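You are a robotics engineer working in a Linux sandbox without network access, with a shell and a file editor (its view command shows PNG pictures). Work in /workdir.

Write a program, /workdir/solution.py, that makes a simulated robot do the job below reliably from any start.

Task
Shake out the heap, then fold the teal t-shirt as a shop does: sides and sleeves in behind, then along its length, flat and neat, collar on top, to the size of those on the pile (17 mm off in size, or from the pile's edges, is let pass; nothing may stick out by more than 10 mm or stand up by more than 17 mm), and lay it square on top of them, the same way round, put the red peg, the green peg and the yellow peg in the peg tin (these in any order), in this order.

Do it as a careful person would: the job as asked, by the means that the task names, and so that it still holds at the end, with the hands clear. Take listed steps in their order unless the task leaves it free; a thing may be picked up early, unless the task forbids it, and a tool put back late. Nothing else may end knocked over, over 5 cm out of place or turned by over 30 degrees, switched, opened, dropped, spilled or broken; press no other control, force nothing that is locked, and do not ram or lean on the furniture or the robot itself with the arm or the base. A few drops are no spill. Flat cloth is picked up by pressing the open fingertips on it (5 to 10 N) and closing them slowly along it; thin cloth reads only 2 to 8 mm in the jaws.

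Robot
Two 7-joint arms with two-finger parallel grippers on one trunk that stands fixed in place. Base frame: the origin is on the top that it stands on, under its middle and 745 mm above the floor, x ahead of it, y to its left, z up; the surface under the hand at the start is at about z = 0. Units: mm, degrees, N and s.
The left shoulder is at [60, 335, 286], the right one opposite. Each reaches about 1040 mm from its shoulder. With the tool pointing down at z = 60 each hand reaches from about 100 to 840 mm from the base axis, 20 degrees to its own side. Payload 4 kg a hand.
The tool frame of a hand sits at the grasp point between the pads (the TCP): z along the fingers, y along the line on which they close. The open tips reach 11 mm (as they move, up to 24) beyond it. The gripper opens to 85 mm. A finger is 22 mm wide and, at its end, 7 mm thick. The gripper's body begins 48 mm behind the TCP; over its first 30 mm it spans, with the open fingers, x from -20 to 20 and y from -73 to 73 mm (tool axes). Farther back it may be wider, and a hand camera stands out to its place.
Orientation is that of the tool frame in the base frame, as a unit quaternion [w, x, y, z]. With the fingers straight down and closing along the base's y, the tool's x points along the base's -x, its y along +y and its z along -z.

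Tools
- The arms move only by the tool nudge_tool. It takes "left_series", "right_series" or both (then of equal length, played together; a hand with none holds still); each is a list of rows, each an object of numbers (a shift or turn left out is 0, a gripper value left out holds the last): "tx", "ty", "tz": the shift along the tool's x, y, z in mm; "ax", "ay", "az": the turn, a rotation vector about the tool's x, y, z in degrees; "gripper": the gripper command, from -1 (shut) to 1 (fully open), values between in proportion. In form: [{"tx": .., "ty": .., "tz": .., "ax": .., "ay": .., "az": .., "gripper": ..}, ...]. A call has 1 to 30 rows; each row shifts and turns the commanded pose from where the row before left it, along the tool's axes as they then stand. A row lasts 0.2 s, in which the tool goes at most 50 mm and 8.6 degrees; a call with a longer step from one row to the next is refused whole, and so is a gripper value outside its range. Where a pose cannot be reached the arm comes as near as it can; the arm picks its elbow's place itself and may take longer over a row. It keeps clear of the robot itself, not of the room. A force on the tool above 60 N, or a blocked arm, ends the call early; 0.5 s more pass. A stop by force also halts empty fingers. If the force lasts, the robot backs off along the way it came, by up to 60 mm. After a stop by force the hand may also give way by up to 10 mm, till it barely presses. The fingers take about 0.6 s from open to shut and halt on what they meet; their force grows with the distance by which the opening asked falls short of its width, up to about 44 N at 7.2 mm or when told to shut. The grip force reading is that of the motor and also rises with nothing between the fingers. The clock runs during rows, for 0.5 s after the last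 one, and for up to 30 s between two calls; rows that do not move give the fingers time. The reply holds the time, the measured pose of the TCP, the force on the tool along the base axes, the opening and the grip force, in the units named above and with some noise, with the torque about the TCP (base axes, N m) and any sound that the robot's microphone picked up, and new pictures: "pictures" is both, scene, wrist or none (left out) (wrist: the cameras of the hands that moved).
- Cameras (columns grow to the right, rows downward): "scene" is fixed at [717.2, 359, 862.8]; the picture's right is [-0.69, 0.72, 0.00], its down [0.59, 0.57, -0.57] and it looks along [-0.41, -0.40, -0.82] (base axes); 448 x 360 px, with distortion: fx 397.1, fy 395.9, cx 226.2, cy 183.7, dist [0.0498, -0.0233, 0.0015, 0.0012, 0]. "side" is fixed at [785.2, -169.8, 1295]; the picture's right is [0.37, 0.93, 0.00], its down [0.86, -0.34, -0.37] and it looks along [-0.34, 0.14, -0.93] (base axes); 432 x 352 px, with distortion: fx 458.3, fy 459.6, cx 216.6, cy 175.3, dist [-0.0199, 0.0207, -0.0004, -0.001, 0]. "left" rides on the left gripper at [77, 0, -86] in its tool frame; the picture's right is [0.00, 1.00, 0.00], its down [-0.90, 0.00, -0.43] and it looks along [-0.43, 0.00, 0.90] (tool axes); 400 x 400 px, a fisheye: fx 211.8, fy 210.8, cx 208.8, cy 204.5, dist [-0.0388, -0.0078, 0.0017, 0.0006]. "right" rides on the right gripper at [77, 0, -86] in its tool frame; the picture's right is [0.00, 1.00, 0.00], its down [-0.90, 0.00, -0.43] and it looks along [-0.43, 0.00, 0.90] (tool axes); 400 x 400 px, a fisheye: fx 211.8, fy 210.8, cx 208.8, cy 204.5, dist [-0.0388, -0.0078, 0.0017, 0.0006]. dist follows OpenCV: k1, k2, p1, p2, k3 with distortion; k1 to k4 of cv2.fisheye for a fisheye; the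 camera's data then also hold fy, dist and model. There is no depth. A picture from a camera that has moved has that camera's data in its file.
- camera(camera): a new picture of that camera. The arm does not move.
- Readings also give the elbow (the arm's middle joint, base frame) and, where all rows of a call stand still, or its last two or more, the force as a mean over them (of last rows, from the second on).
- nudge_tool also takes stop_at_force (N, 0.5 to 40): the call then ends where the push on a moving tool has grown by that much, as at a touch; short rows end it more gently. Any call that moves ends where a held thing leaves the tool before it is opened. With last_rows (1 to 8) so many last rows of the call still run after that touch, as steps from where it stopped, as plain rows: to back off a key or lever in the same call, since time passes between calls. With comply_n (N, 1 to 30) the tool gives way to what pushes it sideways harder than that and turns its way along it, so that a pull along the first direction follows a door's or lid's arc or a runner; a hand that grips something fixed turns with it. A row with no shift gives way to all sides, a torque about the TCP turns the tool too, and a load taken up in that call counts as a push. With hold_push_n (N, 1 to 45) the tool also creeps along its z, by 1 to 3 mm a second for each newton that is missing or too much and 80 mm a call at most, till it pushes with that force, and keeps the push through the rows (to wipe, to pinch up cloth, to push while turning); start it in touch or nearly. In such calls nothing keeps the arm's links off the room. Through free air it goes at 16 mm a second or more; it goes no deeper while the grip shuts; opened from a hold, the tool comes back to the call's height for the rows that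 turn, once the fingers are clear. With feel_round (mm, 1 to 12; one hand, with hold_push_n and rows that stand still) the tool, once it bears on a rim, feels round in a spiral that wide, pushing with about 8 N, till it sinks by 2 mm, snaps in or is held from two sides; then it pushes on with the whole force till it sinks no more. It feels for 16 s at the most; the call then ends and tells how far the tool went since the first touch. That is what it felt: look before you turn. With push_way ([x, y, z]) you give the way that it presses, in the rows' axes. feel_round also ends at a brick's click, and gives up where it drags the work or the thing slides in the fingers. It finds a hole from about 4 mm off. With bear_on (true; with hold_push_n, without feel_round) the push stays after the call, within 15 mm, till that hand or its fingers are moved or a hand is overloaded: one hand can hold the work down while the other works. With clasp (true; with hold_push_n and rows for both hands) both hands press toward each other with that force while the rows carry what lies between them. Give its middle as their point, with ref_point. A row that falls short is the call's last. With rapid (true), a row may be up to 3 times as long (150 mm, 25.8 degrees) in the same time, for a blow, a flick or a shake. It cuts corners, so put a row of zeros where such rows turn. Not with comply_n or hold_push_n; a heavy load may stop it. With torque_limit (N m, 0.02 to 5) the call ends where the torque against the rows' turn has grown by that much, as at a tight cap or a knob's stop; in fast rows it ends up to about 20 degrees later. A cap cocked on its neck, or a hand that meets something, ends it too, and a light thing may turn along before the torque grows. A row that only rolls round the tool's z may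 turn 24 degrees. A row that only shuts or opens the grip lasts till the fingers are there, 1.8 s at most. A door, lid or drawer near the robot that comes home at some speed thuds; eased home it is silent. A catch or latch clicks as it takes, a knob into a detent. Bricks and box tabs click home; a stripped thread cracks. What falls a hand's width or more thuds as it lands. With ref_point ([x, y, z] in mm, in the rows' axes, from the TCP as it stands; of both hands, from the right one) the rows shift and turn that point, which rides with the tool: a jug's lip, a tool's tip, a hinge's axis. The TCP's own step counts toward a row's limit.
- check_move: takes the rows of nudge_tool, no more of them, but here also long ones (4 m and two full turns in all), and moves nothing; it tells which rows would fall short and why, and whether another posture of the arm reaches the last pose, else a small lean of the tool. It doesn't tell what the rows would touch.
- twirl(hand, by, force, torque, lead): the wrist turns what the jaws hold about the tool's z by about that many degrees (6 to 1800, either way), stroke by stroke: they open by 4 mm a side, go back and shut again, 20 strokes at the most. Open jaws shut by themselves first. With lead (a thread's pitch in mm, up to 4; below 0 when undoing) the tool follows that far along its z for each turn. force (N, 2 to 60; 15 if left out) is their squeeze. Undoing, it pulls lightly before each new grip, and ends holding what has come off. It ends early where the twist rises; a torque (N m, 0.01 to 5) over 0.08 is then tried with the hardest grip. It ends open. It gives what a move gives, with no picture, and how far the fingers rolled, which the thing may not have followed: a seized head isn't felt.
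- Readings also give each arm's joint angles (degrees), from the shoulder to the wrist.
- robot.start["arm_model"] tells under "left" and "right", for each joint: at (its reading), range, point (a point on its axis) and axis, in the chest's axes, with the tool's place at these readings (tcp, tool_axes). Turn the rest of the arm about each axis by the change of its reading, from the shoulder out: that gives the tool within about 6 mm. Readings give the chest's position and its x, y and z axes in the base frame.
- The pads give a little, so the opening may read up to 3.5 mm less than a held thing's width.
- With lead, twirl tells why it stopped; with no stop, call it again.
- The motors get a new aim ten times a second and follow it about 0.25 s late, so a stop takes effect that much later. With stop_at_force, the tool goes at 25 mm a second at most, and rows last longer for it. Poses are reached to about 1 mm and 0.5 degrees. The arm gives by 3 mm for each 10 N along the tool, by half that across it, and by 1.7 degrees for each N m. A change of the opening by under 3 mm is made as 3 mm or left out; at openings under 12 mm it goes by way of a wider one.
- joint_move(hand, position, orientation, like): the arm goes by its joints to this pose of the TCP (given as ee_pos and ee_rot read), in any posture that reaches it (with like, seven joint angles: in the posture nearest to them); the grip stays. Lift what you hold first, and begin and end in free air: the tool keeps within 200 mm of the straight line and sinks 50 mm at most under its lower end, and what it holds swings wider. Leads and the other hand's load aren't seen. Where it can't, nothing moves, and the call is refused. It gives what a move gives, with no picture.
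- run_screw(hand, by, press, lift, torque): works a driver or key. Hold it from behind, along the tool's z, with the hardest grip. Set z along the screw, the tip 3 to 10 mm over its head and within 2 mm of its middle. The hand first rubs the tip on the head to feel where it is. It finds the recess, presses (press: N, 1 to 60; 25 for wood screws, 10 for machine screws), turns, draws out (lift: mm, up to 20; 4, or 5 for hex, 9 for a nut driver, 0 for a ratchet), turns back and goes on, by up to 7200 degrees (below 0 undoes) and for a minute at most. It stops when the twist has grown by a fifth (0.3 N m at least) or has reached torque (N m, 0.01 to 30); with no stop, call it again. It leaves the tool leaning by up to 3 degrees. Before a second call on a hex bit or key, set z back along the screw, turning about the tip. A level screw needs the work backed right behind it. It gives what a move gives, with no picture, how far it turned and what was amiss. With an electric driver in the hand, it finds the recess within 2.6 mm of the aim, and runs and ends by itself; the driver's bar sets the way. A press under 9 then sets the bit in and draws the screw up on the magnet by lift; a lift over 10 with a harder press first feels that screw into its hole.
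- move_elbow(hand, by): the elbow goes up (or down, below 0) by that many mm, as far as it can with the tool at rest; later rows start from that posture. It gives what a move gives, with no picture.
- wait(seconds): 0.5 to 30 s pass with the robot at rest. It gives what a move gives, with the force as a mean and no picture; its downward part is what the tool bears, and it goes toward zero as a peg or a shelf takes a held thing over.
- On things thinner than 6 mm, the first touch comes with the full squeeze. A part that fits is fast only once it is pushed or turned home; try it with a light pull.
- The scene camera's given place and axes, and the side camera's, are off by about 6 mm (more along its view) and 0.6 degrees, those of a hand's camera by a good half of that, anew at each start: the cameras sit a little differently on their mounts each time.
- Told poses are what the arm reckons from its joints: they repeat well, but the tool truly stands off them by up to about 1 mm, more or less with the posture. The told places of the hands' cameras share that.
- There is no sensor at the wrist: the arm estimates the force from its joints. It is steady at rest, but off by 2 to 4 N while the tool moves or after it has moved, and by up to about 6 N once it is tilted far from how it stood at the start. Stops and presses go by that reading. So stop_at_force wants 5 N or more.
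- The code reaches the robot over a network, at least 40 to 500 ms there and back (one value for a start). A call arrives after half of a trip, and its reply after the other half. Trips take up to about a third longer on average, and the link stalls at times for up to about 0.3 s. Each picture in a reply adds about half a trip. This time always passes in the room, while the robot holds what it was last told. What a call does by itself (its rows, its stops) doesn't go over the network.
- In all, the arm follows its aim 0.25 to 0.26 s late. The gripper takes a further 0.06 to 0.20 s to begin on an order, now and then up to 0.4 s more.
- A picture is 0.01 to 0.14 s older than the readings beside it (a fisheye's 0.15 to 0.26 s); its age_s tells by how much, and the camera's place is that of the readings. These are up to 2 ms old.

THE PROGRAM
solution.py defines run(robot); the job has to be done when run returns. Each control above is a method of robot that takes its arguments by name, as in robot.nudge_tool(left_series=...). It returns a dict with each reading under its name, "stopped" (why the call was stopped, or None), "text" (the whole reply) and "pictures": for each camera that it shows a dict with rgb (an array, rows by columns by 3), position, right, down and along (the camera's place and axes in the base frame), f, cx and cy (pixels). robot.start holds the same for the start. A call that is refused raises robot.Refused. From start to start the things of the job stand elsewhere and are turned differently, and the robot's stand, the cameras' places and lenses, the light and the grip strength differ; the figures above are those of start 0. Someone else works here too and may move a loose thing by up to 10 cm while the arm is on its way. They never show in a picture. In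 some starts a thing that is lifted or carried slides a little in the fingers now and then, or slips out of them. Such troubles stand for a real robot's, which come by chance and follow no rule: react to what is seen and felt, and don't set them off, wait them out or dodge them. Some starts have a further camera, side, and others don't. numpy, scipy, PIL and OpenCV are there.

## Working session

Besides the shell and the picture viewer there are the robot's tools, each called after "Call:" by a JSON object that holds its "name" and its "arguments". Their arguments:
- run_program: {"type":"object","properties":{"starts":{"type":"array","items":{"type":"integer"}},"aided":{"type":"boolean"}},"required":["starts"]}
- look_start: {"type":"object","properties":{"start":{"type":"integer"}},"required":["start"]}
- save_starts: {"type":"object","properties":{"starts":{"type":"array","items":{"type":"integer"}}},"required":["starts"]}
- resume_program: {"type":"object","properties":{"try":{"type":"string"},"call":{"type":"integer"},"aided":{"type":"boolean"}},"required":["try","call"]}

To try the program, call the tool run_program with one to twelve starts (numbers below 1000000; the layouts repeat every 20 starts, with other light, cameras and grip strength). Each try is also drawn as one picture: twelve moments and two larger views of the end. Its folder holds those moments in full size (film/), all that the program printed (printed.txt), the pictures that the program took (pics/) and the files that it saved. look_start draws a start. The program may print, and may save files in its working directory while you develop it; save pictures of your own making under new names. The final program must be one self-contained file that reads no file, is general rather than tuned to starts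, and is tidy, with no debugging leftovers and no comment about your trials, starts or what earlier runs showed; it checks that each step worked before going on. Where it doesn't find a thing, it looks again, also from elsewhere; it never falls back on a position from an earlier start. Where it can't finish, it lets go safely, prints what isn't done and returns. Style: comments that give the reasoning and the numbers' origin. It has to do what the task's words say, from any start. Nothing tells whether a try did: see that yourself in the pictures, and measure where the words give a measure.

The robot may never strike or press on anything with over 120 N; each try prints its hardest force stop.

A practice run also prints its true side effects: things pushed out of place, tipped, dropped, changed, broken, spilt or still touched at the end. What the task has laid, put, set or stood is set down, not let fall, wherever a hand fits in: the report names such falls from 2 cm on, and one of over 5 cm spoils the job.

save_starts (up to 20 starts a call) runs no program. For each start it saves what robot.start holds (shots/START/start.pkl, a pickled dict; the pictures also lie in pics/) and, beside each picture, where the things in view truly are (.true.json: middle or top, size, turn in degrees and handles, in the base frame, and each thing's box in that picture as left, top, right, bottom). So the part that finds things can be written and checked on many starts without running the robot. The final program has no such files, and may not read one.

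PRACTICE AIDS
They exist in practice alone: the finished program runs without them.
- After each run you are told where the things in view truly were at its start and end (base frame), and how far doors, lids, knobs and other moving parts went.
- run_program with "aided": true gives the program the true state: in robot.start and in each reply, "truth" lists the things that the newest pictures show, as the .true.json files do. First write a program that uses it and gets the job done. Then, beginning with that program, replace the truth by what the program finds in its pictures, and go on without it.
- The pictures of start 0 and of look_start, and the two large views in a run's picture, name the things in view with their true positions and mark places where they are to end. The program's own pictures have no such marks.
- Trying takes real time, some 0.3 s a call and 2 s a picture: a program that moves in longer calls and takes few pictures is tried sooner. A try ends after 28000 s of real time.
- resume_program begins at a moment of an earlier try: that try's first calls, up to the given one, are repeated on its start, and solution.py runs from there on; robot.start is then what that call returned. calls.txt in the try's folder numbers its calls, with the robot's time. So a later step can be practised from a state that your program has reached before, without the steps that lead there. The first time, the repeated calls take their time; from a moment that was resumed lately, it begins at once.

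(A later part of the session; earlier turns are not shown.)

```bash
cd /workdir; cat src/c_vision.py src/d_table.py
```

```text
# ------------------------------------------------------------------ vision

CELL = 2.0                       # mm a cell of the table map, about one pixel of a top view
MAP_X = np.arange(40, 800, CELL)
MAP_Y = np.arange(-760, 760, CELL)
MAP = np.stack(np.meshgrid(MAP_X, MAP_Y, indexing='ij'), -1)

# Hue range (degrees), least saturation and least value (of 255).
COLOURS = {
    'teal': (152, 208, 45, 18),
    'pink': (300, 346, 70, 40),
    'orange': (12, 27, 135, 70),
    'blue': (210, 245, 90, 35),
    'red': (347, 372, 110, 45),
    'green': (95, 151, 70, 35),
    'yellow': (36, 62, 135, 80),
    'print': (43, 75, 90, 90),
}


def project(picture, points):
    """Pixels of base-frame points; far outside the picture where unseen."""
    d = np.asarray(points, float) - picture['position']
    x, y, z = d @ picture['right'], d @ picture['down'], d @ picture['along']
    k = picture.get('dist', np.zeros(5))
    if picture.get('model') == 'fisheye':
        r = np.hypot(x, y) + 1e-9
        t = np.arctan2(r, z)
        gain = t * np.polyval([k[3], k[2], k[1], k[0], 1], t * t) / r
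        a, b, seen = x * gain, y * gain, t < 1.1
    else:
        seen = z > np.hypot(x, y)
        x, y = x / np.where(seen, z, 1e9), y / np.where(seen, z, 1e9)
        r2 = x * x + y * y
        gain = np.polyval([k[4], k[1], k[0], 1], r2)
        a = x * gain + 2 * k[2] * x * y + k[3] * (r2 + 2 * x * x)
        b = y * gain + k[2] * (r2 + 2 * y * y) + 2 * k[3] * x * y
    uv = np.stack([picture['f'] * a + picture['cx'],
                   picture.get('fy', picture['f']) * b + picture['cy']], -1)
    return np.where(seen[..., None], uv, -99.0)


def at_height(xy, z):
    xy = np.asarray(xy, float)
    return np.concatenate([xy, np.full(xy.shape[:-1] + (1,), float(z))], -1)


def balanced(picture):
    """The picture with its colour cast taken out, judged by the table's wood,
    whose red, green and blue stand about as 100 : 83 : 66."""
    rgb = picture['rgb']
    h, s, v = hsv(rgb)
    wood = (h > 15) & (h < 64) & (s > 35) & (s < 135) & (v > 80) & (v < 250)
    if wood.sum() < 2000:
        return picture
    gain = np.array([100, 83, 66]) / np.median(rgb[wood], axis=0)
    gain = np.clip(gain / gain.mean(), 0.85, 1.15)
    return dict(picture, rgb=np.clip(rgb * gain, 0, 255).astype(np.uint8))


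def flatten(picture, z, grid=MAP):
    """The picture laid on the plane at height z, and where that is valid.

    A hand camera's own open fingers cover its picture from 0.15 rad below the
    axis on, save a gap of 0.28 rad to either side.
    """
    uv = project(picture, at_height(grid, z)).astype(np.float32)
    u, v = uv[..., 0], uv[..., 1]
    rows, columns = picture['rgb'].shape[:2]
    valid = (u > 1) & (v > 1) & (u < columns - 2) & (v < rows - 2)
    if picture.get('model') == 'fisheye':
        below = (v - picture['cy']) / picture['f']
        aside = abs(u - picture['cx']) / picture['f']
        valid &= (below < 0.15) | ((aside < 0.26) & (below < 0.55))
    return cv2.remap(picture['rgb'], u, v, cv2.INTER_LINEAR), valid


def hsv(rgb):
    h, s, v = cv2.split(cv2.cvtColor(rgb, cv2.COLOR_RGB2HSV_FULL).astype(np.float32))
    return h * (360 / 256), s, v


def coloured(rgb, name):
    low, high, saturation, value = COLOURS[name]
    h, s, v = hsv(rgb)
    return ((h - low) % 360 <= high - low) & (s >= saturation) & (v >= value)


def wooden(rgb):
    h, s, v = hsv(rgb)
    return (h > 20) & (h < 64) & (s > 48) & (s < 138) & (v > 60)


def disc(radius):
    n = 2 * int(round(radius / CELL)) + 1
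    return cv2.getStructuringElement(cv2.MORPH_ELLIPSE, (n, n))


def morph(mask, operation, radius):
    return cv2.morphologyEx(mask.astype(np.uint8), operation, disc(radius)) > 0


def largest(mask):
    labels, count = ndimage.label(mask)
    if not count:
        return mask
    return labels == 1 + np.argmax(np.bincount(labels.ravel())[1:])


def outline(mask, grid=MAP):
    contours, _ = cv2.findContours(mask.astype(np.uint8), cv2.RETR_EXTERNAL, cv2.CHAIN_APPROX_NONE)
    c = max(contours, key=len)[:, 0]
    return grid[c[:, 1], c[:, 0]]


def signed_depth(mask):
    """How far each cell lies inside the mask (mm); below zero outside it."""
    inside, outside = (cv2.distanceTransform(m.astype(np.uint8), cv2.DIST_L2, 5) for m in (mask, ~mask))
    return (CELL * np.clip(np.where(mask, inside - 0.5, 0.5 - outside), -999, 999)).astype(np.float32)


def sample(field, xy):
    xy = np.asarray(xy, float)
    index = [(xy[..., 0] - MAP_X[0]) / CELL, (xy[..., 1] - MAP_Y[0]) / CELL]
    return ndimage.map_coordinates(field.astype(np.float32, copy=False), np.reshape(index, (2, -1)),
                                   order=1, mode='nearest').reshape(xy.shape[:-1])


def agreed(views, test):
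    """Cells that pass the test in every view that shows them. What stands up
    is thrown a different way by each camera, so this keeps its footprint."""
    passed = np.logical_and.reduce([test(rgb) | ~valid for rgb, valid in views])
    return passed & np.logical_or.reduce([valid for _, valid in views])


def tealness(rgb):
    """Share of cloth in a cell, up to scale: 0 lies midway between the wood's
    and the cloth's colour, so a blurred edge is cut at its middle."""
    r, g, b = cv2.split(rgb.astype(np.float32))
    return ((g + b) / 2 - r) / (r + g + b + 30)


class Shirt:
    """What a set of top views shows of the teal shirt."""

    def __init__(self, pictures, z=4.0):
        self.views = [flatten(p, z) for p in pictures]
        core = agreed(self.views, lambda rgb: coloured(rgb, 'teal'))
        core = largest(morph(core, cv2.MORPH_OPEN, 3))
        near = morph(core, cv2.MORPH_DILATE, 5)
        mask = core | (near & agreed(self.views, lambda rgb: tealness(rgb) > -0.02))
        # The print on the chest is yellow, and may lie on the rim of a fold.
        hull = morph(mask, cv2.MORPH_CLOSE, 50)
        self.print = hull & np.logical_or.reduce(
            [coloured(rgb, 'print') & valid for rgb, valid in self.views])
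        self.print = morph(self.print, cv2.MORPH_OPEN, 3)
        mask |= hull & morph(self.print, cv2.MORPH_DILATE, 22)
        self.mask = ndimage.binary_fill_holes(largest(morph(mask, cv2.MORPH_CLOSE, 3)))
        self.area = self.mask.sum() * CELL ** 2
        if self.area:
            self.rim = outline(self.mask)
            self.middle = MAP[self.mask].mean(0)
            self.depth = signed_depth(self.mask)

    def outward(self, xy, radius=30.0):
        """The way out of the cloth at a point of its rim."""
        close = self.mask & (np.linalg.norm(MAP - xy, axis=-1) < radius)
        return unit(xy - MAP[close].mean(0)) if close.any() else unit(xy - self.middle)

    def tips(self):
        """Corners of the outline, each with the share of cloth round it
        (0.5 on a straight edge, 0.25 at a right angle)."""
        kernel = disc(28).astype(np.float32)
        share = sample(cv2.filter2D(self.mask.astype(np.float32), -1, kernel / kernel.sum()), self.rim)
        share = ndimage.gaussian_filter1d(share, 1.5, mode='wrap')
        best = (share == ndimage.minimum_filter1d(share, 25, mode='wrap')) & (share < 0.46)
        return [(self.rim[i], share[i]) for i in np.flatnonzero(best)]

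    def edge(self, start, direction, reach=330.0):
        """How far from start the cloth last ends along a direction."""
        steps = np.arange(0, reach)
        depth = sample(self.depth, start + steps[:, None] * direction)
        inside = np.flatnonzero(depth > 0)
        return steps[inside[-1]] + min(depth[inside[-1]], 1.0) if len(inside) else 0.0

    def hem(self, expected=None):
        """The best fit of the body's lower end, a U of the hem and 150 mm of each
        side: its frame, its width and the mean miss in mm."""
        across = np.linspace(-0.46, 0.46, 15)
        up = np.linspace(15, 150, 10)

        def misses(q):
            frame = Frame(q[:2], q[2])
            rim = frame.at(np.r_[0 * across, up, up], q[3] * np.r_[across, 0 * up + 0.5, 0 * up - 0.5])
            # Nothing lies beside a hem's corners, as the sleeves do beside a fold across the chest.
            beside = frame.at(up[:4], np.array([[1], [-1]]) * (q[3] / 2 + 30))
            return np.r_[sample(self.depth, rim), np.maximum(0, sample(self.depth, beside).ravel() + 15),
                         0.5 * (q[3] - np.clip(q[3], WIDTH - 25, WIDTH + 8))]

        guesses = []
        for heading in np.arange(0, 360, 6.0):
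            u, v = turned(self.rim, -heading).T
            sides = v[(u > u.min() + 25) & (u < u.min() + 130)]
            if len(sides):
                origin = turned([np.percentile(u, 6), (sides.min() + sides.max()) / 2], heading)
                guesses.append(np.r_[origin, heading, WIDTH - 10])
        if expected:
            guesses = [np.r_[expected.origin, expected.heading, WIDTH - 10]]
        guesses.sort(key=lambda q: abs(misses(q)).mean())
        fits = [optimize.least_squares(misses, q, loss='soft_l1', f_scale=4, max_nfev=25).x for q in guesses[:4]]
        best = min(fits, key=lambda q: abs(misses(q)).mean())
        return Frame(best[:2], wrap(best[2])), best[3], abs(misses(best)).sum() / 36

    def spread_out(self, hem):
        """The best fit of the whole open shirt, sleeves aside, starting from its
        hem. Gives a frame whose u runs from the hem's middle to the neck's, and
        the worst faults in mm."""
        across = np.linspace(-0.44, 0.44, 9)
        up = np.linspace(20, 215, 9)
        out = np.array([62, 78, 94, 110, 126])
        notch = np.array([-45, -25, 0, 25, 45])

        def misses(q):
            frame, (width, length, tilt, lopsided) = Frame(q[:2], q[2]), q[3:]
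            top = np.r_[out, -out, notch]
            drop = np.r_[SLOPE * (out - NECK), SLOPE * (out - NECK), 17 * (1 - (notch / NECK) ** 2)]
            u = np.r_[tilt * across, up, up, length - drop + lopsided * top / WIDTH]
            v = np.r_[width * across, 0 * up + width / 2, 0 * up - width / 2, top]
            return sample(self.depth, frame.at(u, v))

        fit = optimize.least_squares(misses, np.r_[hem.origin, hem.heading, WIDTH, LENGTH, 0, 0],
                                     loss='soft_l1', f_scale=4, max_nfev=40)
        width, length, tilt, lopsided = fit.x[3:]
        faults = {'narrow': WIDTH - width, 'short': LENGTH - length, 'skew': max(abs(tilt), abs(lopsided)),
                  'ragged': np.sort(abs(fit.fun))[-4:].mean(), 'creased': 100 * self.creases()}
        return Frame(fit.x[:2], wrap(fit.x[2])), faults

    def creases(self):
        """The share of the cloth, 14 mm in from its rim, on which the shading
        changes sharply: by over 1.1 % a millimetre."""
        inner = (self.depth > 14) & ~morph(self.print, cv2.MORPH_DILATE, 26)
        shares = []
        for rgb, valid in self.views:
            light = np.log(cv2.GaussianBlur(rgb[..., 1:].astype(np.float32).sum(-1), (0, 0), 1.8) + 10)
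            steep = np.hypot(*np.gradient(light)) / CELL > 0.011
            if (inner & valid).any():
                shares.append(steep[inner & valid].mean())
        return float(np.mean(shares)) if shares else 1.0


def pile_top(picture, z):
    """The pink shirt's frame (at its middle, u from its collar to its fold), length and width."""
    rgb, valid = flatten(picture, z)
    mask = largest(morph(coloured(rgb, 'pink') & valid, cv2.MORPH_OPEN, 3))
    if mask.sum() * CELL ** 2 < 25000:
        return None
    return package(ndimage.binary_fill_holes(mask))


def package(mask, heading=None):
    """Frame, length and width of a folded shirt. Its long sides give the heading;
    the collar's end is the one whose corners are cut by the shoulders."""
    rim = outline(mask)
    known = heading is not None
    if not known:
        box = cv2.boxPoints(cv2.minAreaRect(rim.astype(np.float32)))
        heading = bearing(max(box[1] - box[0], box[2] - box[1], key=np.linalg.norm))
    for _ in range(2):
        u, v = turned(rim, -heading).T
        flank = abs(u - (u.min() + u.max()) / 2) < 0.36 * np.ptp(u)
        lines = [np.polyfit(u[flank & side], v[flank & side], 1) for side in (v > v.mean(), v < v.mean())]
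        heading += np.degrees(np.arctan(np.mean(lines, 0)[0]))
    middle = (u.min() + u.max()) / 2
    left, right = (np.polyval(line, middle) for line in lines)
    frame = Frame(turned([middle, (left + right) / 2], heading), heading)
    if not known and frame.local(MAP[mask]).mean(0)[0] < 0:
        frame.heading += 180
    frame.heading = wrap(frame.heading)
    return frame, np.ptp(u) + CELL, left - right + CELL


class Table:
    """Where the top is bare, and where things stand up from it."""

    def __init__(self):
        self.bare = np.zeros(MAP.shape[:2], bool)
        self.tall = np.zeros(MAP.shape[:2], bool)
        self.known = np.zeros(MAP.shape[:2], bool)

    def update(self, pictures, shirt):
        """What the shirt hides stays as it was last seen; at first it is bare."""
        views = [flatten(p, 0) for p in pictures]
        seen = np.logical_or.reduce([valid for _, valid in views])
        bare = np.logical_or.reduce([wooden(rgb) & valid for rgb, valid in views])
        hidden = morph(shirt.mask | np.logical_or.reduce(
            [coloured(rgb, 'teal') & valid for rgb, valid in views]), cv2.MORPH_DILATE, 10)
        tall = np.zeros_like(bare)
        # The tray's rim, the pile and the tin, each laid on the plane of its top.
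        for name, z in (('orange', 60), ('pink', 50), ('blue', 44)):
            tops = agreed([flatten(p, z) for p in pictures], lambda rgb: coloured(rgb, name))
            tall |= ndimage.binary_fill_holes(morph(tops, cv2.MORPH_OPEN, 8))
        for name in PEGS:
            peg = np.logical_or.reduce([coloured(rgb, name) & valid for rgb, valid in views])
            bare &= ~morph(morph(peg, cv2.MORPH_OPEN, 2), cv2.MORPH_DILATE, 4)
        self.bare = np.where(hidden, self.bare | ~self.known, np.where(seen, bare & ~tall, self.bare))
        self.tall = np.where(seen & ~hidden, tall, self.tall)
        self.known |= seen
        free = largest(morph(morph(self.bare, cv2.MORPH_CLOSE, 2), cv2.MORPH_OPEN, 10))
        self.room = signed_depth(free)
        self.headroom = -signed_depth(self.tall)

    def cramped(self, xy, closing, opening):
        """By how many mm a hand that pinches here lacks room: for its fingertips
        on the bare top, and for its knuckles, 30 mm farther out, beside tall things."""
        frame = Frame(xy, closing)
        corners = np.array([[-1], [1]]), np.array([-11, 11])
        tips = frame.at(corners[0] * (opening / 2 + 7), corners[1])
        knuckles = frame.at(corners[0] * (opening / 2 + 30), corners[1] * 1.8)
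        return max(0, 4 - sample(self.room, tips).min(), 4 - sample(self.headroom, knuckles).min())

    def lane(self):
        """The frame at the hem's middle in which the open shirt has most room,
        collar away from the robot and as well within both arms' reach as may be."""
        u = np.array([-40, 0, 25, 90, 160, 230, 260, 310, 370, LENGTH])
        v = np.array([140, 160, 180, 160, 160, 160, 195, 205, 165, NECK])
        rim = np.c_[np.tile(u, 3), np.r_[v, -v, 0 * v]]
        origins = np.stack(np.meshgrid(np.arange(200, 291, 5.0), np.arange(-300, 301, 3.0)), -1).reshape(-1, 2)
        options = []
        for heading in np.arange(-15, 16, 3.0):
            points = origins[:, None] + turned(rim, heading)
            room = np.minimum(sample(self.room, points), sample(self.headroom, points) - 12)
            cost = ((np.maximum(0, 26 - room) ** 2).sum(1) + 0.5 * heading ** 2
                    + 0.04 * (290 - origins[:, 0]) ** 2 + 0.006 * origins[:, 1] ** 2)
            options.append((cost.min(), heading, origins[np.argmin(cost)]))
        _, heading, origin = min(options, key=lambda option: option[0])
        return Frame(origin, heading)
```

```bash
cd /workdir; cat src/e_cloth.py src/f_open.py
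```

```text
# ------------------------------------------------------------ handling cloth

class Spot:
    """A place to pinch: the point between the fingertips, the bearing out of
    the cloth along which they close, and how far that may be turned."""

    def __init__(self, xy, outward, opening=40.0, freedom=0.0, floor=0.5):
        self.xy, self.outward, self.opening = np.asarray(xy, float), outward, opening
        self.freedom, self.floor = freedom, floor

    def poses(self, hand, then=0.0, facing=None):
        """(cost, pose) with both fingertips on the floor, best first.

        The wrist must be free to turn by then degrees afterwards. The hand may
        lean only about the line of closing, else one fingertip would lift; less
        far towards the camera's side, where the camera would meet the table.
        """
        lean = np.arange(-30, 46, 3.0)
        c, s = way(lean)
        reach = tip_reach(self.opening)
        options = []
        for slew in np.arange(-self.freedom, self.freedom + 1, 15.0):
            for heading in wrap(self.outward + slew + np.array([90, 270])) if facing is None else [facing]:
                # The pad, 22 mm wide, lands on its corner when it leans.
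                poses = np.c_[self.xy - np.outer((reach - 8) * s, way(heading)), self.floor + reach * c + 11 * abs(s),
                              0 * lean + heading, np.outer(lean, way(heading))]
                wound = abs(heading + then + 25 * SIDE[hand])
                cost = (abs(lean) + 2 * strain(hand, poses) + 0.4 * abs(slew) + 0.03 * abs(heading + then / 2)
                        + 2 * max(0, wound - 135))
                options.append((cost.min(), poses[cost.argmin()]))
        return sorted(options, key=lambda option: option[0])


def pinch_poses(spots, then=0.0):
    """The cost and the poses of the best pair of pinches that keep the hands 35 mm apart."""
    options = [(left_cost + right_cost + 8 * max(0, 35 - gap(left, right)), {'left': left, 'right': right})
               for left_cost, left in spots['left'].poses('left', then)
               for right_cost, right in spots['right'].poses('right', then)]
    return min(options, key=lambda option: option[0])


def together(path):
    """Poses of both hands, one pair after the other, as legs."""
    return {hand: [poses[hand] for poses in path] for hand in path[0]}


class Hands:
    """Looking, pinching, carrying and letting go."""

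    def __init__(self, robot):
        self.robot = robot
        self.arms = Arms(robot)
        self.table = Table()
        self.lane = None
        self.shirt = None

    def look(self, y=None, z=4.0):
        """Both hand cameras from 400 mm up: each sees the whole lane past its fingers."""
        arms = self.arms
        y = self.lane.at(LENGTH / 2, 0)[1] if y is None else y
        posts = {hand: eased(hand, pose([390, y + SIDE[hand] * 135], 400)) for hand in HANDS}
        try:
            arms.move({hand: [shifted(arms.goal[hand], dz=max(0, 130 - arms.goal[hand][2])), (posts[hand], 85)]
                       for hand in HANDS}, pictures='wrist')
        except Trouble:
            # The arms are in each other's way: one at a time, the nearer first.
            for hand in sorted(HANDS, key=lambda hand: arms.goal[hand][0]):
                arms.repose(hand, posts[hand])
            arms.move({hand: [(posts[hand], 85, 3)] for hand in HANDS}, pictures='wrist')
        self.pictures = [balanced(arms.read['pictures'][hand]) for hand in HANDS]
        self.keep_look(y, z)
        for hand in HANDS:
            # The upper arm's roll creeps from move to move, till the elbows get in the way.
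            if abs(arms.joints(hand)[2]) > 20:
                arms.repose(hand, posts[hand])
        self.shirt = Shirt(self.pictures, z)
        self.table.update(self.pictures, self.shirt)
        return self.shirt

    def view_from_above(self, xy, z):
        """The right hand's picture, with its camera over xy and its TCP at height z."""
        now = self.arms.goal['right']
        post = eased('right', pose(xy - [60, 0], z))
        legs = [shifted(now, dz=max(0, min(z, 200) - now[2])), (post, 85, 3)]
        try:
            self.arms.move({'right': legs}, pictures='wrist')
        except Trouble:
            self.arms.repose('right', post)
            self.arms.move({'right': legs[1:]}, pictures='wrist')
        self.picture = balanced(self.arms.read['pictures']['right'])
        return self.picture

    def park(self, hand):
        now = self.arms.goal[hand]
        self.arms.move({hand: [shifted(now, dz=max(0, 180 - now[2])), pose([400, SIDE[hand] * 460], 300)]})

    def pinch(self, spots, then=0.0, pinned=1.0, least=0.8):
        """Press the open fingertips on the cloth and shut them along it.

        Pinned, the hand moves in as the jaws shut, so that the inner finger
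        stands still and the cloth behind it is not dragged.
        """
        arms = self.arms
        poses = pinch_poses(spots, then)[1]
        arms.move({hand: [(shifted(p, dz=130), spots[hand].opening), shifted(p, dz=14)]
                   for hand, p in poses.items()})
        free = {hand: arms.force(hand)[2] for hand in poses}
        arms.move({hand: [(p, None, 2)] for hand, p in poses.items()}, loaded=True)
        legs = {}
        for hand, spot in spots.items():
            # The arm gives 0.3 mm a newton; 5 to 10 N are wanted.
            push = arms.force(hand)[2] - free[hand]
            p = shifted(poses[hand], dz=0.3 * (max(push, 0) - np.clip(push, 4, 8)))
            legs[hand] = []
            for left in (0.8, 0.6, 0.4, 0.2, 0.0):
                inward = -way(spot.outward) * (1 - left) * (spot.opening / 2 - 2) * pinned
                rise = tip_reach(left * spot.opening) - tip_reach(spot.opening)
                legs[hand].append((shifted(p, *inward, rise), left * spot.opening))
            legs[hand].append((legs[hand][-1][0], 0, 3))
        arms.insist(legs, loaded=True)
        for hand in spots:
            if not self.holding(hand) or arms.opening(hand) < least:
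                raise Missed('the %s hand got too little cloth' % hand)
        return {hand: arms.goal[hand] for hand in spots}

    def holding(self, hand):
        """Empty jaws read 0; cloth reads 2 to 8 mm, a wad of it more."""
        return 0.8 < self.arms.opening(hand) < 27

    def check_grip(self):
        for hand in HANDS:
            if not self.holding(hand):
                raise Trouble('the cloth has slipped from the %s hand' % hand)

    def release(self, hands=HANDS, opening=34, wipe=None):
        """Open, and draw the fingers out along themselves. A pinch leaves a ridge;
        a wipe (mm, out of the cloth) strokes it flat with the inner finger."""
        legs = {}
        for hand in hands:
            p = self.arms.goal[hand]
            if wipe is None:
                out = shifted(p, *(-45 * pointing(p)))
                legs[hand] = [(shifted(p, dz=2), opening), (shifted(p, dz=4), opening, 2), out, shifted(out, dz=45)]
            else:
                out = shifted(p, *wipe)
                legs[hand] = [(shifted(p, dz=2), opening), (shifted(p, *(4 * unit(wipe)), 1), opening, 2),
                              (out, opening, 4), shifted(out, dz=70)]
        self.arms.insist(legs)

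    def pair(self, u, v, z, half, headings, turn=0.0, lean=0.0):
        """Poses with the fingertips round a point of the lane, half to each side of it.
        With turn 0 they stand abreast; lean sets the wrists apart."""
        line = way(self.lane.heading + 90 + turn)
        poses = {}
        for hand in HANDS:
            xy = self.lane.at(u, v) + SIDE[hand] * half * line
            # Cloth takes a twist, the wrist does not turn past its end.
            ahead = bearing(xy - SHOULDER[hand][:2])
            heading = np.clip(headings[hand], ahead - 145, ahead + 145)
            poses[hand] = tip_pose(hand, xy, z, heading, -SIDE[hand] * lean * line)
        return poses

    def carry(self, path, **options):
        self.arms.move(together(path), **options)

    def abandon(self):
        """After a mishap: lay down in the lane whatever the hands still hold."""
        arms = self.arms
        for _ in range(3):
            try:
                held = [hand for hand in HANDS if self.holding(hand)]
                if any(tip_of(arms.goal[hand])[2] > 50 for hand in held):
                    self.carry([{hand: shifted(arms.goal[hand], dz=max(0, 300 - arms.goal[hand][2])) for hand in HANDS}])
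                    headings = {hand: np.clip(arms.goal[hand][3], -90, 90) for hand in HANDS}
                    if len(held) == 2:
                        half = np.linalg.norm(arms.position('left') - arms.position('right')) / 2
                        path = [self.pair(u, 0, z, np.clip(half, 70, 140), headings) for u, z in ((340, 460), (20, 12))]
                    else:
                        side = SIDE[held[0]]
                        path = [self.pair(u, -side * 150, z, 150, headings) for u, z in ((340, 490), (20, 12))]
                        idle = HANDS[side > 0]
                        path[1][idle] = path[0][idle]
                    self.carry(path)
                if held:
                    self.release(held)
                return
            except Trouble as trouble:
                print(trouble)


# -------------------------------------------------------- opening the shirt

HOIST = 170.0        # how far up the lane the shirt is shaken
HIGH = 475.0         # and how high: clear of the table, by any two corners


class Opener(Hands):
    """Brings the shirt from any lie to open, face down, collar away."""

    def open_shirt(self):
        ends = None          # where the hands last let go
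        swap = None          # the hem's frame, if it was laid down for the hands to change places
        tried = []           # corners that gave no hold
        history = []
        for count in range(V.get('passes', 20)):
            shirt = self.shirt
            try:
                hem, width, miss = shirt.hem(swap)
                frame, faults = shirt.spread_out(hem)
                whole = miss < 7 and faults['short'] < 70
                face = 'front' if shirt.print.sum() * CELL ** 2 > 500 else 'back'
                ready = whole and face == 'back' and self.in_lane(frame)
                # A fault that many passes have not cured is let pass.
                leeway = 1 + 0.15 * max(0, count - 7)
                flat = all(faults[name] < leeway * limit for name, limit in FLAT.items())
                print('lie', round(miss, 1), {k: round(v) for k, v in faults.items()}, face, whole, ready, flat)
                if ready and flat and (history[-1:] == ['shoulders'] or not V.get('shoulders')):
                    return frame
                stuck = history[-4:] == ['hem'] * 4
                spots = self.hem_spots(hem, width) if miss < (14 if swap else 6.5) and not stuck else None
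                # Each pass frees the end that hangs, and keeps the folds of the end that it holds.
                if ready and history[-1:] == ['hem'] and self.shoulder_spots(frame):
                    history.append('shoulders')
                    ends, swap = self.shoulder_pass(self.shoulder_spots(frame)), None
                elif spots:
                    history.append('hem')
                    crossed = face == 'front' if whole else None
                    if swap:
                        crossed = np.linalg.norm(spots[0].xy - ends[0]) < np.linalg.norm(spots[1].xy - ends[0])
                    ends, swap = self.hem_pass(hem, spots, crossed)
                else:
                    history.append('tips')
                    spots = self.tip_spots(ends, tried)
                    tried += [spot.xy for spot in spots.values()]
                    ends, swap, tried = self.tip_pass(spots), None, []
            except Trouble as trouble:
                print(trouble)
                if not isinstance(trouble, Missed):
                    ends = swap = None
                self.abandon()
            self.look()
        raise Trouble('the shirt would not lie open')

    def in_lane(self, frame):
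        ends = self.lane.local(frame.at([0, LENGTH], 0))
        return abs(ends[:, 1]).max() < 50 and abs(ends[0, 0]) < 55

    def hem_spots(self, hem, width):
        """Across the hem, 14 mm in from each side seam, so that both layers come."""
        spots = []
        for side in (1, -1):
            u, v = hem.local(self.shirt.rim).T
            near = np.hypot(u, v - side * width / 2) < 90
            if not near.any():
                return None
            corner = np.argmax(np.where(near, side * v - u, -999))
            for inward in range(14, 45, 6):
                start = hem.at(u[corner] + 60, v[corner] - side * inward)
                edge = self.shirt.edge(start, -way(hem.heading), 90)
                spot = Spot(start - (edge - 10) * way(hem.heading), hem.heading + 180, freedom=30)
                if not self.table.cramped(spot.xy, spot.outward, spot.opening):
                    spots.append(spot)
                    break
            else:
                return None
        return spots

    def hem_pass(self, hem, spots, wanted):
        """Lift by the hem, shake, and lay down again towards the robot.

        The face on top stays on top if the left hand has the hem's left corner,
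        and is turned under if the hands are crossed over. Where the wrong face
        would come up, the hem is laid down a quarter turn on instead, so that
        the hands can change places.
        """
        options = []
        for crossed in (False, True):
            held = dict(zip(HANDS, spots[::-1] if crossed else spots))
            then = wrap(self.lane.heading - hem.heading + 180 * crossed)
            wrong = wanted is not None and crossed != wanted
            options.append((pinch_poses(held, then)[0] + 8 * max(0, abs(then) - 110) + 150 * wrong, held, then, wrong))
        _, held, then, wrong = min(options, key=lambda option: option[0])
        grips = self.pinch(held, then, pinned=V.get('hem_pinned', 0.5), least=2.3)
        headings = {hand: grips[hand][3] + then for hand in HANDS}
        half = WIDTH / 2 - 15
        self.hoist(grips, half - 4, headings)
        picture = self.shake(half - 4, headings)
        self.keep_picture('hanging', picture)
        print('hem pass', round(then), wanted, wrong, self.print_shows(picture))
        if wrong or (wanted is None and self.print_shows(picture)):
            return self.lay_across(half, headings)
        # The shoulders come down 50 mm beyond their place, so that they are dragged flat.
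        self.carry([self.pair(LENGTH + V.get('beyond', 65), 0, 410, half, headings, lean=15), self.pair(100, 0, 40, half, headings),
                    self.pair(25, 0, 9, half, headings), self.pair(25, 0, 6, half - 2, headings)])
        return self.let_lie(-way(self.lane.heading)), None

    def print_shows(self, picture):
        """Whether the print is seen on the far face of the hanging shirt, which would come up."""
        v, z = np.meshgrid(np.arange(-130, 130, CELL), np.arange(70, 330, CELL))
        uv = project(picture, np.dstack([self.lane.at(HOIST, v), z])).astype(np.float32)
        rgb = cv2.remap(picture['rgb'], uv[..., 0], uv[..., 1], cv2.INTER_LINEAR)
        within = ndimage.binary_fill_holes(morph(coloured(rgb, 'teal'), cv2.MORPH_CLOSE, 8))
        return (coloured(rgb, 'print') & within).sum() * CELL ** 2 > 400

    def shoulder_spots(self, frame):
        spots = {}
        for hand in HANDS:
            start = frame.at(300, SIDE[hand] * V.get('shoulder_v', 125))
            edge = self.shirt.edge(start, way(frame.heading), 150)
            spots[hand] = Spot(start + (edge - 10) * way(frame.heading), frame.heading, freedom=15)
        return None if any(self.table.cramped(s.xy, s.outward, s.opening) for s in spots.values()) else spots

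    def shoulder_pass(self, spots):
        grips = self.pinch(spots, pinned=0.5)
        headings = {hand: grips[hand][3] for hand in HANDS}
        half = np.linalg.norm(spots['left'].xy - spots['right'].xy) / 2
        self.hoist(grips, half - 3, headings)
        self.shake(half - 3, headings)
        return self.lay_away(half, headings, 365, wipe=True)

    def tip_spots(self, ends, tried):
        """Two sharp corners far apart. After a lay that showed no hem, one of them
        lies well off the line by which the shirt hung, so that the next lay differs."""
        shirt = self.shirt
        found = []
        places = shirt.tips() + [(xy, 0.62) for xy in shirt.rim[::20]]
        for xy, share in places:
            outward = shirt.outward(xy)
            for bite in (14, 24):
                spot = Spot(xy - bite * outward, bearing(outward), freedom=15)
                if not self.table.cramped(spot.xy, spot.outward, spot.opening):
                    again = sum(np.linalg.norm(spot.xy - old) < 12 for old in tried)
                    found.append((spot, 400 * share + bite + 40 * again, {hand: spot.poses(hand)[0][0] for hand in HANDS}))
                    break
        options = []
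        for left, left_cost, left_reach in found:
            for right, right_cost, right_reach in found:
                span = left.xy - right.xy
                distance, aslant = np.linalg.norm(span), abs(wrap(bearing(span) - 90))
                # Hands in file need more room than hands abreast.
                if distance < 150 + 2 * max(0, aslant - 45) or aslant > 100:
                    continue
                cost = (left_cost + right_cost + 0.7 * (left_reach['left'] + right_reach['right'])
                        - min(distance, 330) + 0.2 * aslant)
                if ends is not None:
                    off = abs(Frame(ends[0], bearing(ends[1] - ends[0])).local([left.xy, right.xy])[:, 1])
                    cost += -min(off.max(), 170) + 0.5 * off.min()
                options.append((cost, {'left': left, 'right': right}))
        for _, spots in sorted(options, key=lambda option: option[0])[:12]:
            poses = pinch_poses(spots)[1]
            if gap(*poses.values()) > 20 and self.arms.reaches(together([
                    {hand: shifted(p, dz=dz) for hand, p in poses.items()} for dz in (130, 0)])):
                return spots
        raise Trouble('no two corners of the shirt can be reached')

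    def tip_pass(self, spots):
        """Lift by two corners, draw them apart till the cloth is taut, shake, lay down."""
        grips = self.pinch(spots, pinned=0.3)
        half = np.linalg.norm(grips['left'][:2] - grips['right'][:2]) / 2
        headings = dict.fromkeys(HANDS, self.lane.heading)
        self.hoist(grips, half, headings)

        def pull():
            return (self.arms.force('right') - self.arms.force('left'))[:2] @ way(self.lane.heading + 90) / 2

        # No two points of the shirt lie more than 540 mm apart; it stretches by 3 mm a newton.
        while pull() < 4 and half < 265:
            half += 25 if half < 190 else 15
            self.carry([self.pair(HOIST, 0, HIGH, half, headings, lean=15)], loaded=True)
            self.check_grip()
        half -= 6 + np.clip(1.6 * (pull() - 2.5), 0, 20)
        print('half', half)
        self.shake(half, headings)
        # A wide span is from sleeve to sleeve, and the hem hangs 340 mm below it.
        return self.lay_away(half, headings, 340 if half > 175 else 420)

    def hoist(self, grips, half, headings):
        self.carry([{hand: shifted(p, dz=45) for hand, p in grips.items()},
                    self.pair(HOIST, 0, HIGH, half, headings, lean=15)])
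        self.check_grip()

    def shake(self, half, headings):
        self.carry([self.pair(HOIST, 0, HIGH + dz, half, headings, lean=15) for dz in (0, -80, 20, -80, 20, 0)],
                   step=140, rapid=True, pictures='scene')
        self.check_grip()
        return balanced(self.arms.read['pictures']['scene'])

    def lay_away(self, half, headings, hanging, wipe=False):
        """Up the lane. The lower edge comes down at a flat angle, which keeps it
        from curling; nearer than x = 185 the cloth would swing against the trunk."""
        first, last = max(-80, 185 - self.lane.origin[0]), min(hanging + 20, LENGTH - 35)
        spans = np.arange(half, 60, -5)
        room = sample(self.table.room, self.lane.at(np.array([[[last]], [[last - 70]]]), np.array([[1], [-1]]) * spans))
        fits = spans[room.min((0, 1)) > 28]
        narrow = fits[0] if len(fits) else min(half, 130)
        self.carry([self.pair(first, 0, hanging + 25, half, headings, lean=15),
                    self.pair(first + 190, 0, hanging - 100, half, headings, lean=8),
                    self.pair(last - 120, 0, 110, half, headings),
                    self.pair(last - 35, 0, 30, narrow, headings), self.pair(last, 0, 7, narrow - 2, headings)])
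        return self.let_lie(way(self.lane.heading) if wipe else None)

    def across(self, half, headings, turn):
        """The way to lay the hem along the lane, on the side nearer to both arms.
        The arms pass each other only low down, so the turn is ended there."""
        side = -1 if self.lane.at(HOIST, 0)[1] > 0 else 1
        stations = ((-60, 440, 0.4), (-120, 240, 0.9), (80, 35, 1.0), (105, 7, 1.0))
        return side, [self.pair(165, side * v, z, half, {hand: headings[hand] + share * turn for hand in HANDS}, share * turn)
                      for v, z, share in stations]

    def lay_across(self, half, headings):
        for turn in (-90, 90) if self.lane.at(HOIST, 0)[1] > 0 else (90, -90):
            side, path = self.across(half, headings, turn)
            if self.arms.reaches(together(path)):
                break
        self.carry(path)
        ends = self.let_lie(side * way(self.lane.heading + 90), 22)
        return ends, Frame(np.mean(ends, 0), self.lane.heading - 90 * side)

    def let_lie(self, outward, wipe=45):
        ends = [self.arms.position(hand)[:2] for hand in HANDS]
        self.release(wipe=None if outward is None or V.get('no_wipe') else wipe * outward)
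        return ends


# The most that an open shirt may be amiss: in mm, and the share of it that is creased.
FLAT = {'narrow': 14, 'short': 14, 'skew': 25, 'ragged': 11, 'creased': 9}
```

```bash
cd /workdir; cat src/g_fold.py src/i_job.py; cat dev/harness.py dev/e4.py dev/build.sh
```

```text
# ------------------------------------------------------------------ folding

PILE_TOP = 51.0


class Folder(Opener):

    def find_pile(self):
        """From straight above, where the pile's sides do not show."""
        pink = largest(agreed([flatten(p, PILE_TOP) for p in self.pictures], lambda rgb: coloured(rgb, 'pink')))
        found = pile_top(self.view_from_above(MAP[pink].mean(0), 340), PILE_TOP) if pink.any() else None
        if found is None:
            raise Trouble('the pile was not found')
        self.pile, length, width = found
        self.pile.heading = wrap(self.pile.heading, 180)
        # The outline seen from above is that of the flat top, inside the rounded edges.
        self.length, self.width = length + 11, width + 11
        print('pile', self.pile.origin, found[0].heading, length, width)

    def turn_over(self, grips, across, radii, ends, height, lean):
        """Carry the pinched edge over its fold.

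        across is the way from the edge to the fold and on, radii the cloth
        between each hand and the fold, ends how far each hand travels.
        """
        path = []
        for angle in np.arange(22.5, 181, 22.5):
            c, s = way(angle)
            share = (1 - c) / 2
            poses = {}
            for hand, p in grips.items():
                # Under the circle round the fold, so that the cloth never pulls.
                rise = min(0.9 * radii[hand] * s, 0.8 * radii[hand] * (1 - abs(c)) + 30 * s)
                poses[hand] = tip_pose(hand, tip_of(p)[:2] + across * ends[hand] * share, rise + height * share ** 0.5,
                                       p[3], p[4:] - across * lean * angle / 180)
            path.append(poses)
        return path

    def side_spots(self, frame, side):
        """At the hem's corner and on the sleeve, where they lie farthest out."""
        out = way(frame.heading + 90 * side)

        def best(places):
            options = []
            for u, extra in places:
                edge = self.shirt.edge(frame.at(u, 0), out)
                for bite in (9, 15, 21):
                    spot = Spot(frame.at(u, side * (edge - bite)), bearing(out))
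                    options.append((20 * self.table.cramped(spot.xy, spot.outward, 40) + bite + extra - 0.3 * edge, spot))
            return min(options, key=lambda option: option[0])[1]

        near = best([(22, 0), (34, 6), (50, 20)])
        far = best([(u, 0.15 * abs(u - V.get('sleeve', 340))) for u in range(280, 371, 10)])
        return min((dict(zip(order, (near, far))) for order in (HANDS, HANDS[::-1])),
                   key=lambda held: pinch_poses(held)[0] + 10 * (held[HANDS[side < 0]] is near))

    def fold_side(self, frame, side, line):
        """Fold one side over; line(u) is how far from the middle the fold is to lie."""
        out = way(frame.heading + 90 * side)
        spots = self.side_spots(frame, side)
        grips = self.pinch(spots)
        radii, ends = {}, {}
        for hand, spot in spots.items():
            u, v = frame.local(spot.xy)
            radii[hand] = side * v - spot.opening / 2 - line(u)
            ends[hand] = side * frame.local(tip_of(grips[hand]))[1] - (line(u) - radii[hand] + V.get('loop', 8))
        print('side', side, {hand: (frame.local(s.xy), line(frame.local(s.xy)[0])) for hand, s in spots.items()}, radii, ends)
        self.carry(self.turn_over(grips, -out, radii, ends, V.get('height', 18), V.get('lean', 40)), step=30)
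        self.check_grip()
        self.release(opening=30, wipe=-V['wipe'] * out if V.get('wipe') else None)

    def strip_edges(self, frame, side):
        return np.array([self.shirt.edge(frame.at(u, 0), way(frame.heading + 90 * side)) for u in STATIONS])

    def again(self, step, *arguments):
        """A pinch that missed has spoilt nothing: look, and try once more."""
        for tries in (2, 1, 0):
            try:
                return step(*arguments)
            except Missed as missed:
                print(missed)
                if not tries:
                    raise
                self.release()
                self.look(z=8)

    def fold_sides(self, frame):
        """The strip is made 8 mm narrower at the hem, which goes underneath and must not show."""
        def width(u):
            return self.width - 8 * (300 - u) / 300

        first = V.get('first', -1)
        self.again(self.fold_side, frame, first, lambda u: width(u) / 2)
        self.look(z=6)
        print('edges', self.strip_edges(frame, 1).round(), self.strip_edges(frame, -1).round())
        done = np.poly1d(np.polyfit(STATIONS, self.strip_edges(frame, first), 1))
        self.again(self.fold_side, frame, -first, lambda u: width(u) / 2 + np.clip(width(u) / 2 - done(u), -12, 12))
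        self.look(z=8)
        print('edges', self.strip_edges(frame, 1).round(), self.strip_edges(frame, -1).round())

    def end_spots(self, frame, opening, bite, floor, v):
        """The two corners at the far end of the strip or the folded shirt."""
        out = way(frame.heading)
        spots = {}
        for hand in HANDS:
            start = frame.at(0, SIDE[hand] * v)
            spots[hand] = Spot(start + (self.shirt.edge(start, out) - bite) * out, frame.heading, opening, floor=floor)
        return spots

    def fold_length(self, heading):
        """Bring the shoulders over the hem, which turns the chest up."""
        frame, length, width = package(self.shirt.mask, heading)
        print('strip', frame.origin, frame.heading, length, width)
        out = way(frame.heading)
        spots = self.end_spots(frame, V.get('open2', 46), V.get('bite2', 14), 1.5, 72)
        grips = self.pinch(spots)
        line = length / 2 - self.length - V.get('allow', 20)
        radii, ends = {}, {}
        for hand, spot in spots.items():
            radii[hand] = frame.local(spot.xy)[0] - spot.opening / 2 - line
            ends[hand] = frame.local(tip_of(grips[hand]))[0] - (line - radii[hand])
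        # The hands come no nearer to the trunk than x = 240: first draw the strip away as far as that takes.
        pull = max(0, 240 - min(tip_of(grips[hand])[0] - ends[hand] * out[0] for hand in HANDS))
        print('length', line, radii, ends, pull)
        drawn = {hand: tip_pose(hand, tip_of(p)[:2] + pull * out, 8, p[3], p[4:]) for hand, p in grips.items()}
        self.carry([drawn] + self.turn_over(drawn, -out, radii, ends, V.get('height2', 14), V.get('lean2', 10)), step=30)
        self.check_grip()
        self.release(opening=30, wipe=-V.get('wipe2', 45) * out if V.get('wipe2', 45) else None)

    def transfer_path(self, frame, length, grips, hang):
        """Peel the folded shirt off the table, and the way to lay it on the pile."""
        half = np.linalg.norm(grips['left'][:2] - grips['right'][:2]) / 2
        start = np.mean([frame.local(tip_of(p))[0] for p in grips.values()])

        def over(place, u, z):
            return {hand: tip_pose(hand, place.at(u, SIDE[hand] * half), z, grips[hand][3] + place.heading - frame.heading,
                                   -SIDE[hand] * 6 * way(place.heading + 90)) for hand in HANDS}

        first = -self.length / 2 - V.get('over', 20)
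        last = start - length / 2 + self.length / 2 + (length - self.length) / 2 + V.get('drag', 8)
        lift = [over(frame, start - 25, 50), over(frame, start - 0.7 * hang, hang + 10),
                over(frame, start - 0.7 * hang, hang + PILE_TOP + 50), over(self.pile, first, hang + PILE_TOP + 50)]
        lay = [over(self.pile, first, hang + PILE_TOP + 15), over(self.pile, first + 70, hang + PILE_TOP - 30),
               over(self.pile, last - 30, PILE_TOP + 40), over(self.pile, last, PILE_TOP + V.get('height3', 14))]
        return lift, lay

    def transfer(self, heading):
        frame, length, width = package(self.shirt.mask, heading)
        print('package', frame.origin, frame.heading, length, width)
        opening = V.get('wide', 56)
        spots = self.end_spots(frame, opening, opening / 2 - 12, 3, V.get('v', 70))
        grips = self.pinch(spots, self.pile.heading - frame.heading)
        lift, lay = self.transfer_path(frame, length, grips, length - opening + 20)
        self.carry(lift, step=35)
        self.check_grip()
        self.carry(lay, step=25)
        self.check_grip()
        self.release(opening=40, wipe=V.get('wipe3', 40) * way(self.pile.heading) if V.get('wipe3', 40) else None)


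STATIONS = np.array([30, 90, 150, 210, 270, 330, 375])       # where the strip's width is measured


class Job(Folder, PegPacker):

    def survey(self):
        """Bring both cameras over the heap, and choose the lane."""
        pictures = [balanced(p) for p in self.robot.start['pictures'].values()]
        teal = [flatten(p, 30) for p in pictures]
        votes = sum((coloured(rgb, 'teal') & valid).astype(int) for rgb, valid in teal)
        heap = largest(morph(votes >= min(2, votes.max()), cv2.MORPH_OPEN, 6))
        y = np.clip(MAP[heap].mean(0)[1], -250, 250) if votes.any() and heap.any() else 0.0
        apart = {hand: pose([400, y + SIDE[hand] * 210], 380, self.arms.goal[hand][3]) for hand in HANDS}
        self.carry([apart])
        for hand in HANDS:
            self.arms.repose(hand, pose(apart[hand], 380))
        self.look(y)
        self.lane = self.table.lane()
        print('lane', self.lane.origin, self.lane.heading)

# ======== dev harness
import os, sys, time, pickle, traceback
def START(): return int(os.getcwd().split('start')[-1].split('_')[0])
V = {}
class Spy:
    def __init__(s, robot):
        s.r = robot; s.start = robot.start; s.Refused = robot.Refused; s.t0 = time.time(); s.n = 0; s.truth = {}; s.clock = 0
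        s.take(robot.start)
    def take(s, rep):
        for x in rep.get('truth', []) or []:
            if 'centre' in x: s.truth[x['name']] = x
    def __getattr__(s, name):
        f = getattr(s.r, name)
        def g(**kw):
            if s.clock > V.get('limit', 9999): raise SystemError('sim time limit')
            rep = f(**kw); s.n += 1; s.take(rep)
            if 'left_ee_pos' in rep and name != 'check_move':
                s.clock = rep['clock']
                n = max([len(v) for k, v in kw.items() if k.endswith('series')] + [0])
                fr = sys._getframe(1)
                while fr.f_code.co_name in ('move', 'carry', 'insist'): fr = fr.f_back
                print(f"   #{s.n} {time.time()-s.t0:.0f}/{rep['clock']:.1f} {fr.f_code.co_name} n{n} " + ' '.join(
                    f"{h[0].upper()}{np.round(rep[h+'_ee_pos']).astype(int).tolist()} w{rep[h+'_gripper_width']} f{np.round(rep[h+'_wrist_force']).astype(int).tolist()} j{np.round(rep[h+'_joint angles'])[[2,5,6]].astype(int).tolist()} e{round(rep[h+'_elbow'][2])}".replace(', ', ',') for h in HANDS)
                    + (' STOP ' + str(rep['stopped']) if rep['stopped'] else '')
                    + ''.join(' |' + l for l in rep['text'].split('\n') if not l.startswith(('clock', 'left_', 'right_', 'chest', 'left joints', 'right joints', 'truth')))[:300])
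            return rep
        return g
SPY = None
_snaps = [0]
def keep(tag, pictures, quiet=False, **more):
    _snaps[0] += 1
    t = SPY.truth.get('teal t-shirt')
    print('SNAP', _snaps[0], tag, t and not quiet and str({k: (np.array(v).astype(int).tolist() if k != 'lies_open' else v) for k, v in t.items() if k in ('top_z', 'own_corners', 'corners', 'lies_open', 'neck')}).replace(', ', ','))
    pickle.dump(dict(tag=tag, pictures=list(pictures), truth=dict(SPY.truth), call=SPY.n, **more), open(f'snap_{_snaps[0]:03d}_{tag}.pkl', 'wb'))
_last = ['start']
def traced(cls, *names):
    for name in names:
        def make(f, name):
            def g(self, *a, **k):
                _last[0] = name; return f(self, *a, **k)
            return g
        setattr(cls, name, make(getattr(cls, name), name))
def _keep_look(self, y, z):
    more = {}
    keep(_last[0].replace('_', ''), [self.arms.read['pictures'][h] for h in HANDS], yc=y, more=more, lane=self.lane and (self.lane.origin, self.lane.heading), z=z)
Hands.keep_look = _keep_look
Hands.keep_picture = lambda self, tag, p: keep(tag, [p], quiet=True, lane=self.lane and (self.lane.origin, self.lane.heading))
def harness(main):
    def run(robot):
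        global SPY
        out = sys.stdout; sys.stdout = open('log.txt', 'w', buffering=1)
        np.set_printoptions(legacy='1.25', precision=1, suppress=True)
        SPY = Spy(robot); err = None
        try: main(SPY)
        except Exception: traceback.print_exc(file=sys.stdout); err = traceback.format_exc()[-200:]
        sys.stdout = out
        print('real', round(time.time() - SPY.t0), err or '')
    return run

traced(Job, 'tip_pass', 'hem_pass', 'abandon', 'fold_side', 'fold_length', 'transfer')
snapping(Job)
def oblique(J, xy, tag):
    A = J.arms
    A.move({'right': [shifted(A.goal['right'], dz=60), (eased('right', pose(xy + [40, -170], 170, -90, (0, 25))), 85)]}, pictures='wrist')
    keep(tag, [A.read['pictures']['right']])
def main(robot):
    S = START(); V.update(dict(scene=1, limit=420, passes=9), **VARIANTS[S]); print(V)
    J = Job(robot); J.survey(); J.find_pile(); print('pile', J.pile.origin, J.pile.heading, J.length, J.width)
    J.pile.heading = wrap(J.pile.heading, 180)
    frame = J.open_shirt()
    J.fold_sides(frame)
    heading = J.fold_length(frame)
    J.transfer(heading)
    J.arms.move({'left': [shifted(J.arms.goal['left'], dz=100), pose([420, J.pile.origin[1] + 330], 330)]})
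    p = J.view_from_above(J.pile.origin)
    keep('pile', [p], more={c: robot.camera(camera=c)['pictures'][c] for c in ('scene',)})
    oblique(J, J.pile.origin, 'oblique')
VARIANTS = {
 0: dict(final='F1'), 1: dict(final='F2', push=1), 2: dict(final='F3', hem_along=1), 3: dict(final='F1', push=1, hem_along=1),
 4: dict(final='F2', pinned=False), 5: dict(final='F3', push=1, lean=20), 6: dict(final='F1', lean=55, height=24, sleeve=360),
 7: dict(final='F2', hem_along=1, lean=25), 8: dict(final='F3', push=1), 9: dict(final='F1', push=1, pinned=False, wide=70),
 12: dict(final='F1', lean=20, height=12), 14: dict(final='F2', sleeve=360, wide=70)}
run = harness(main)
#!/bin/bash
cd /workdir; cat src/[a-z]_*.py dev/harness.py "$@" > solution.py; python3 -c "import solution"
```

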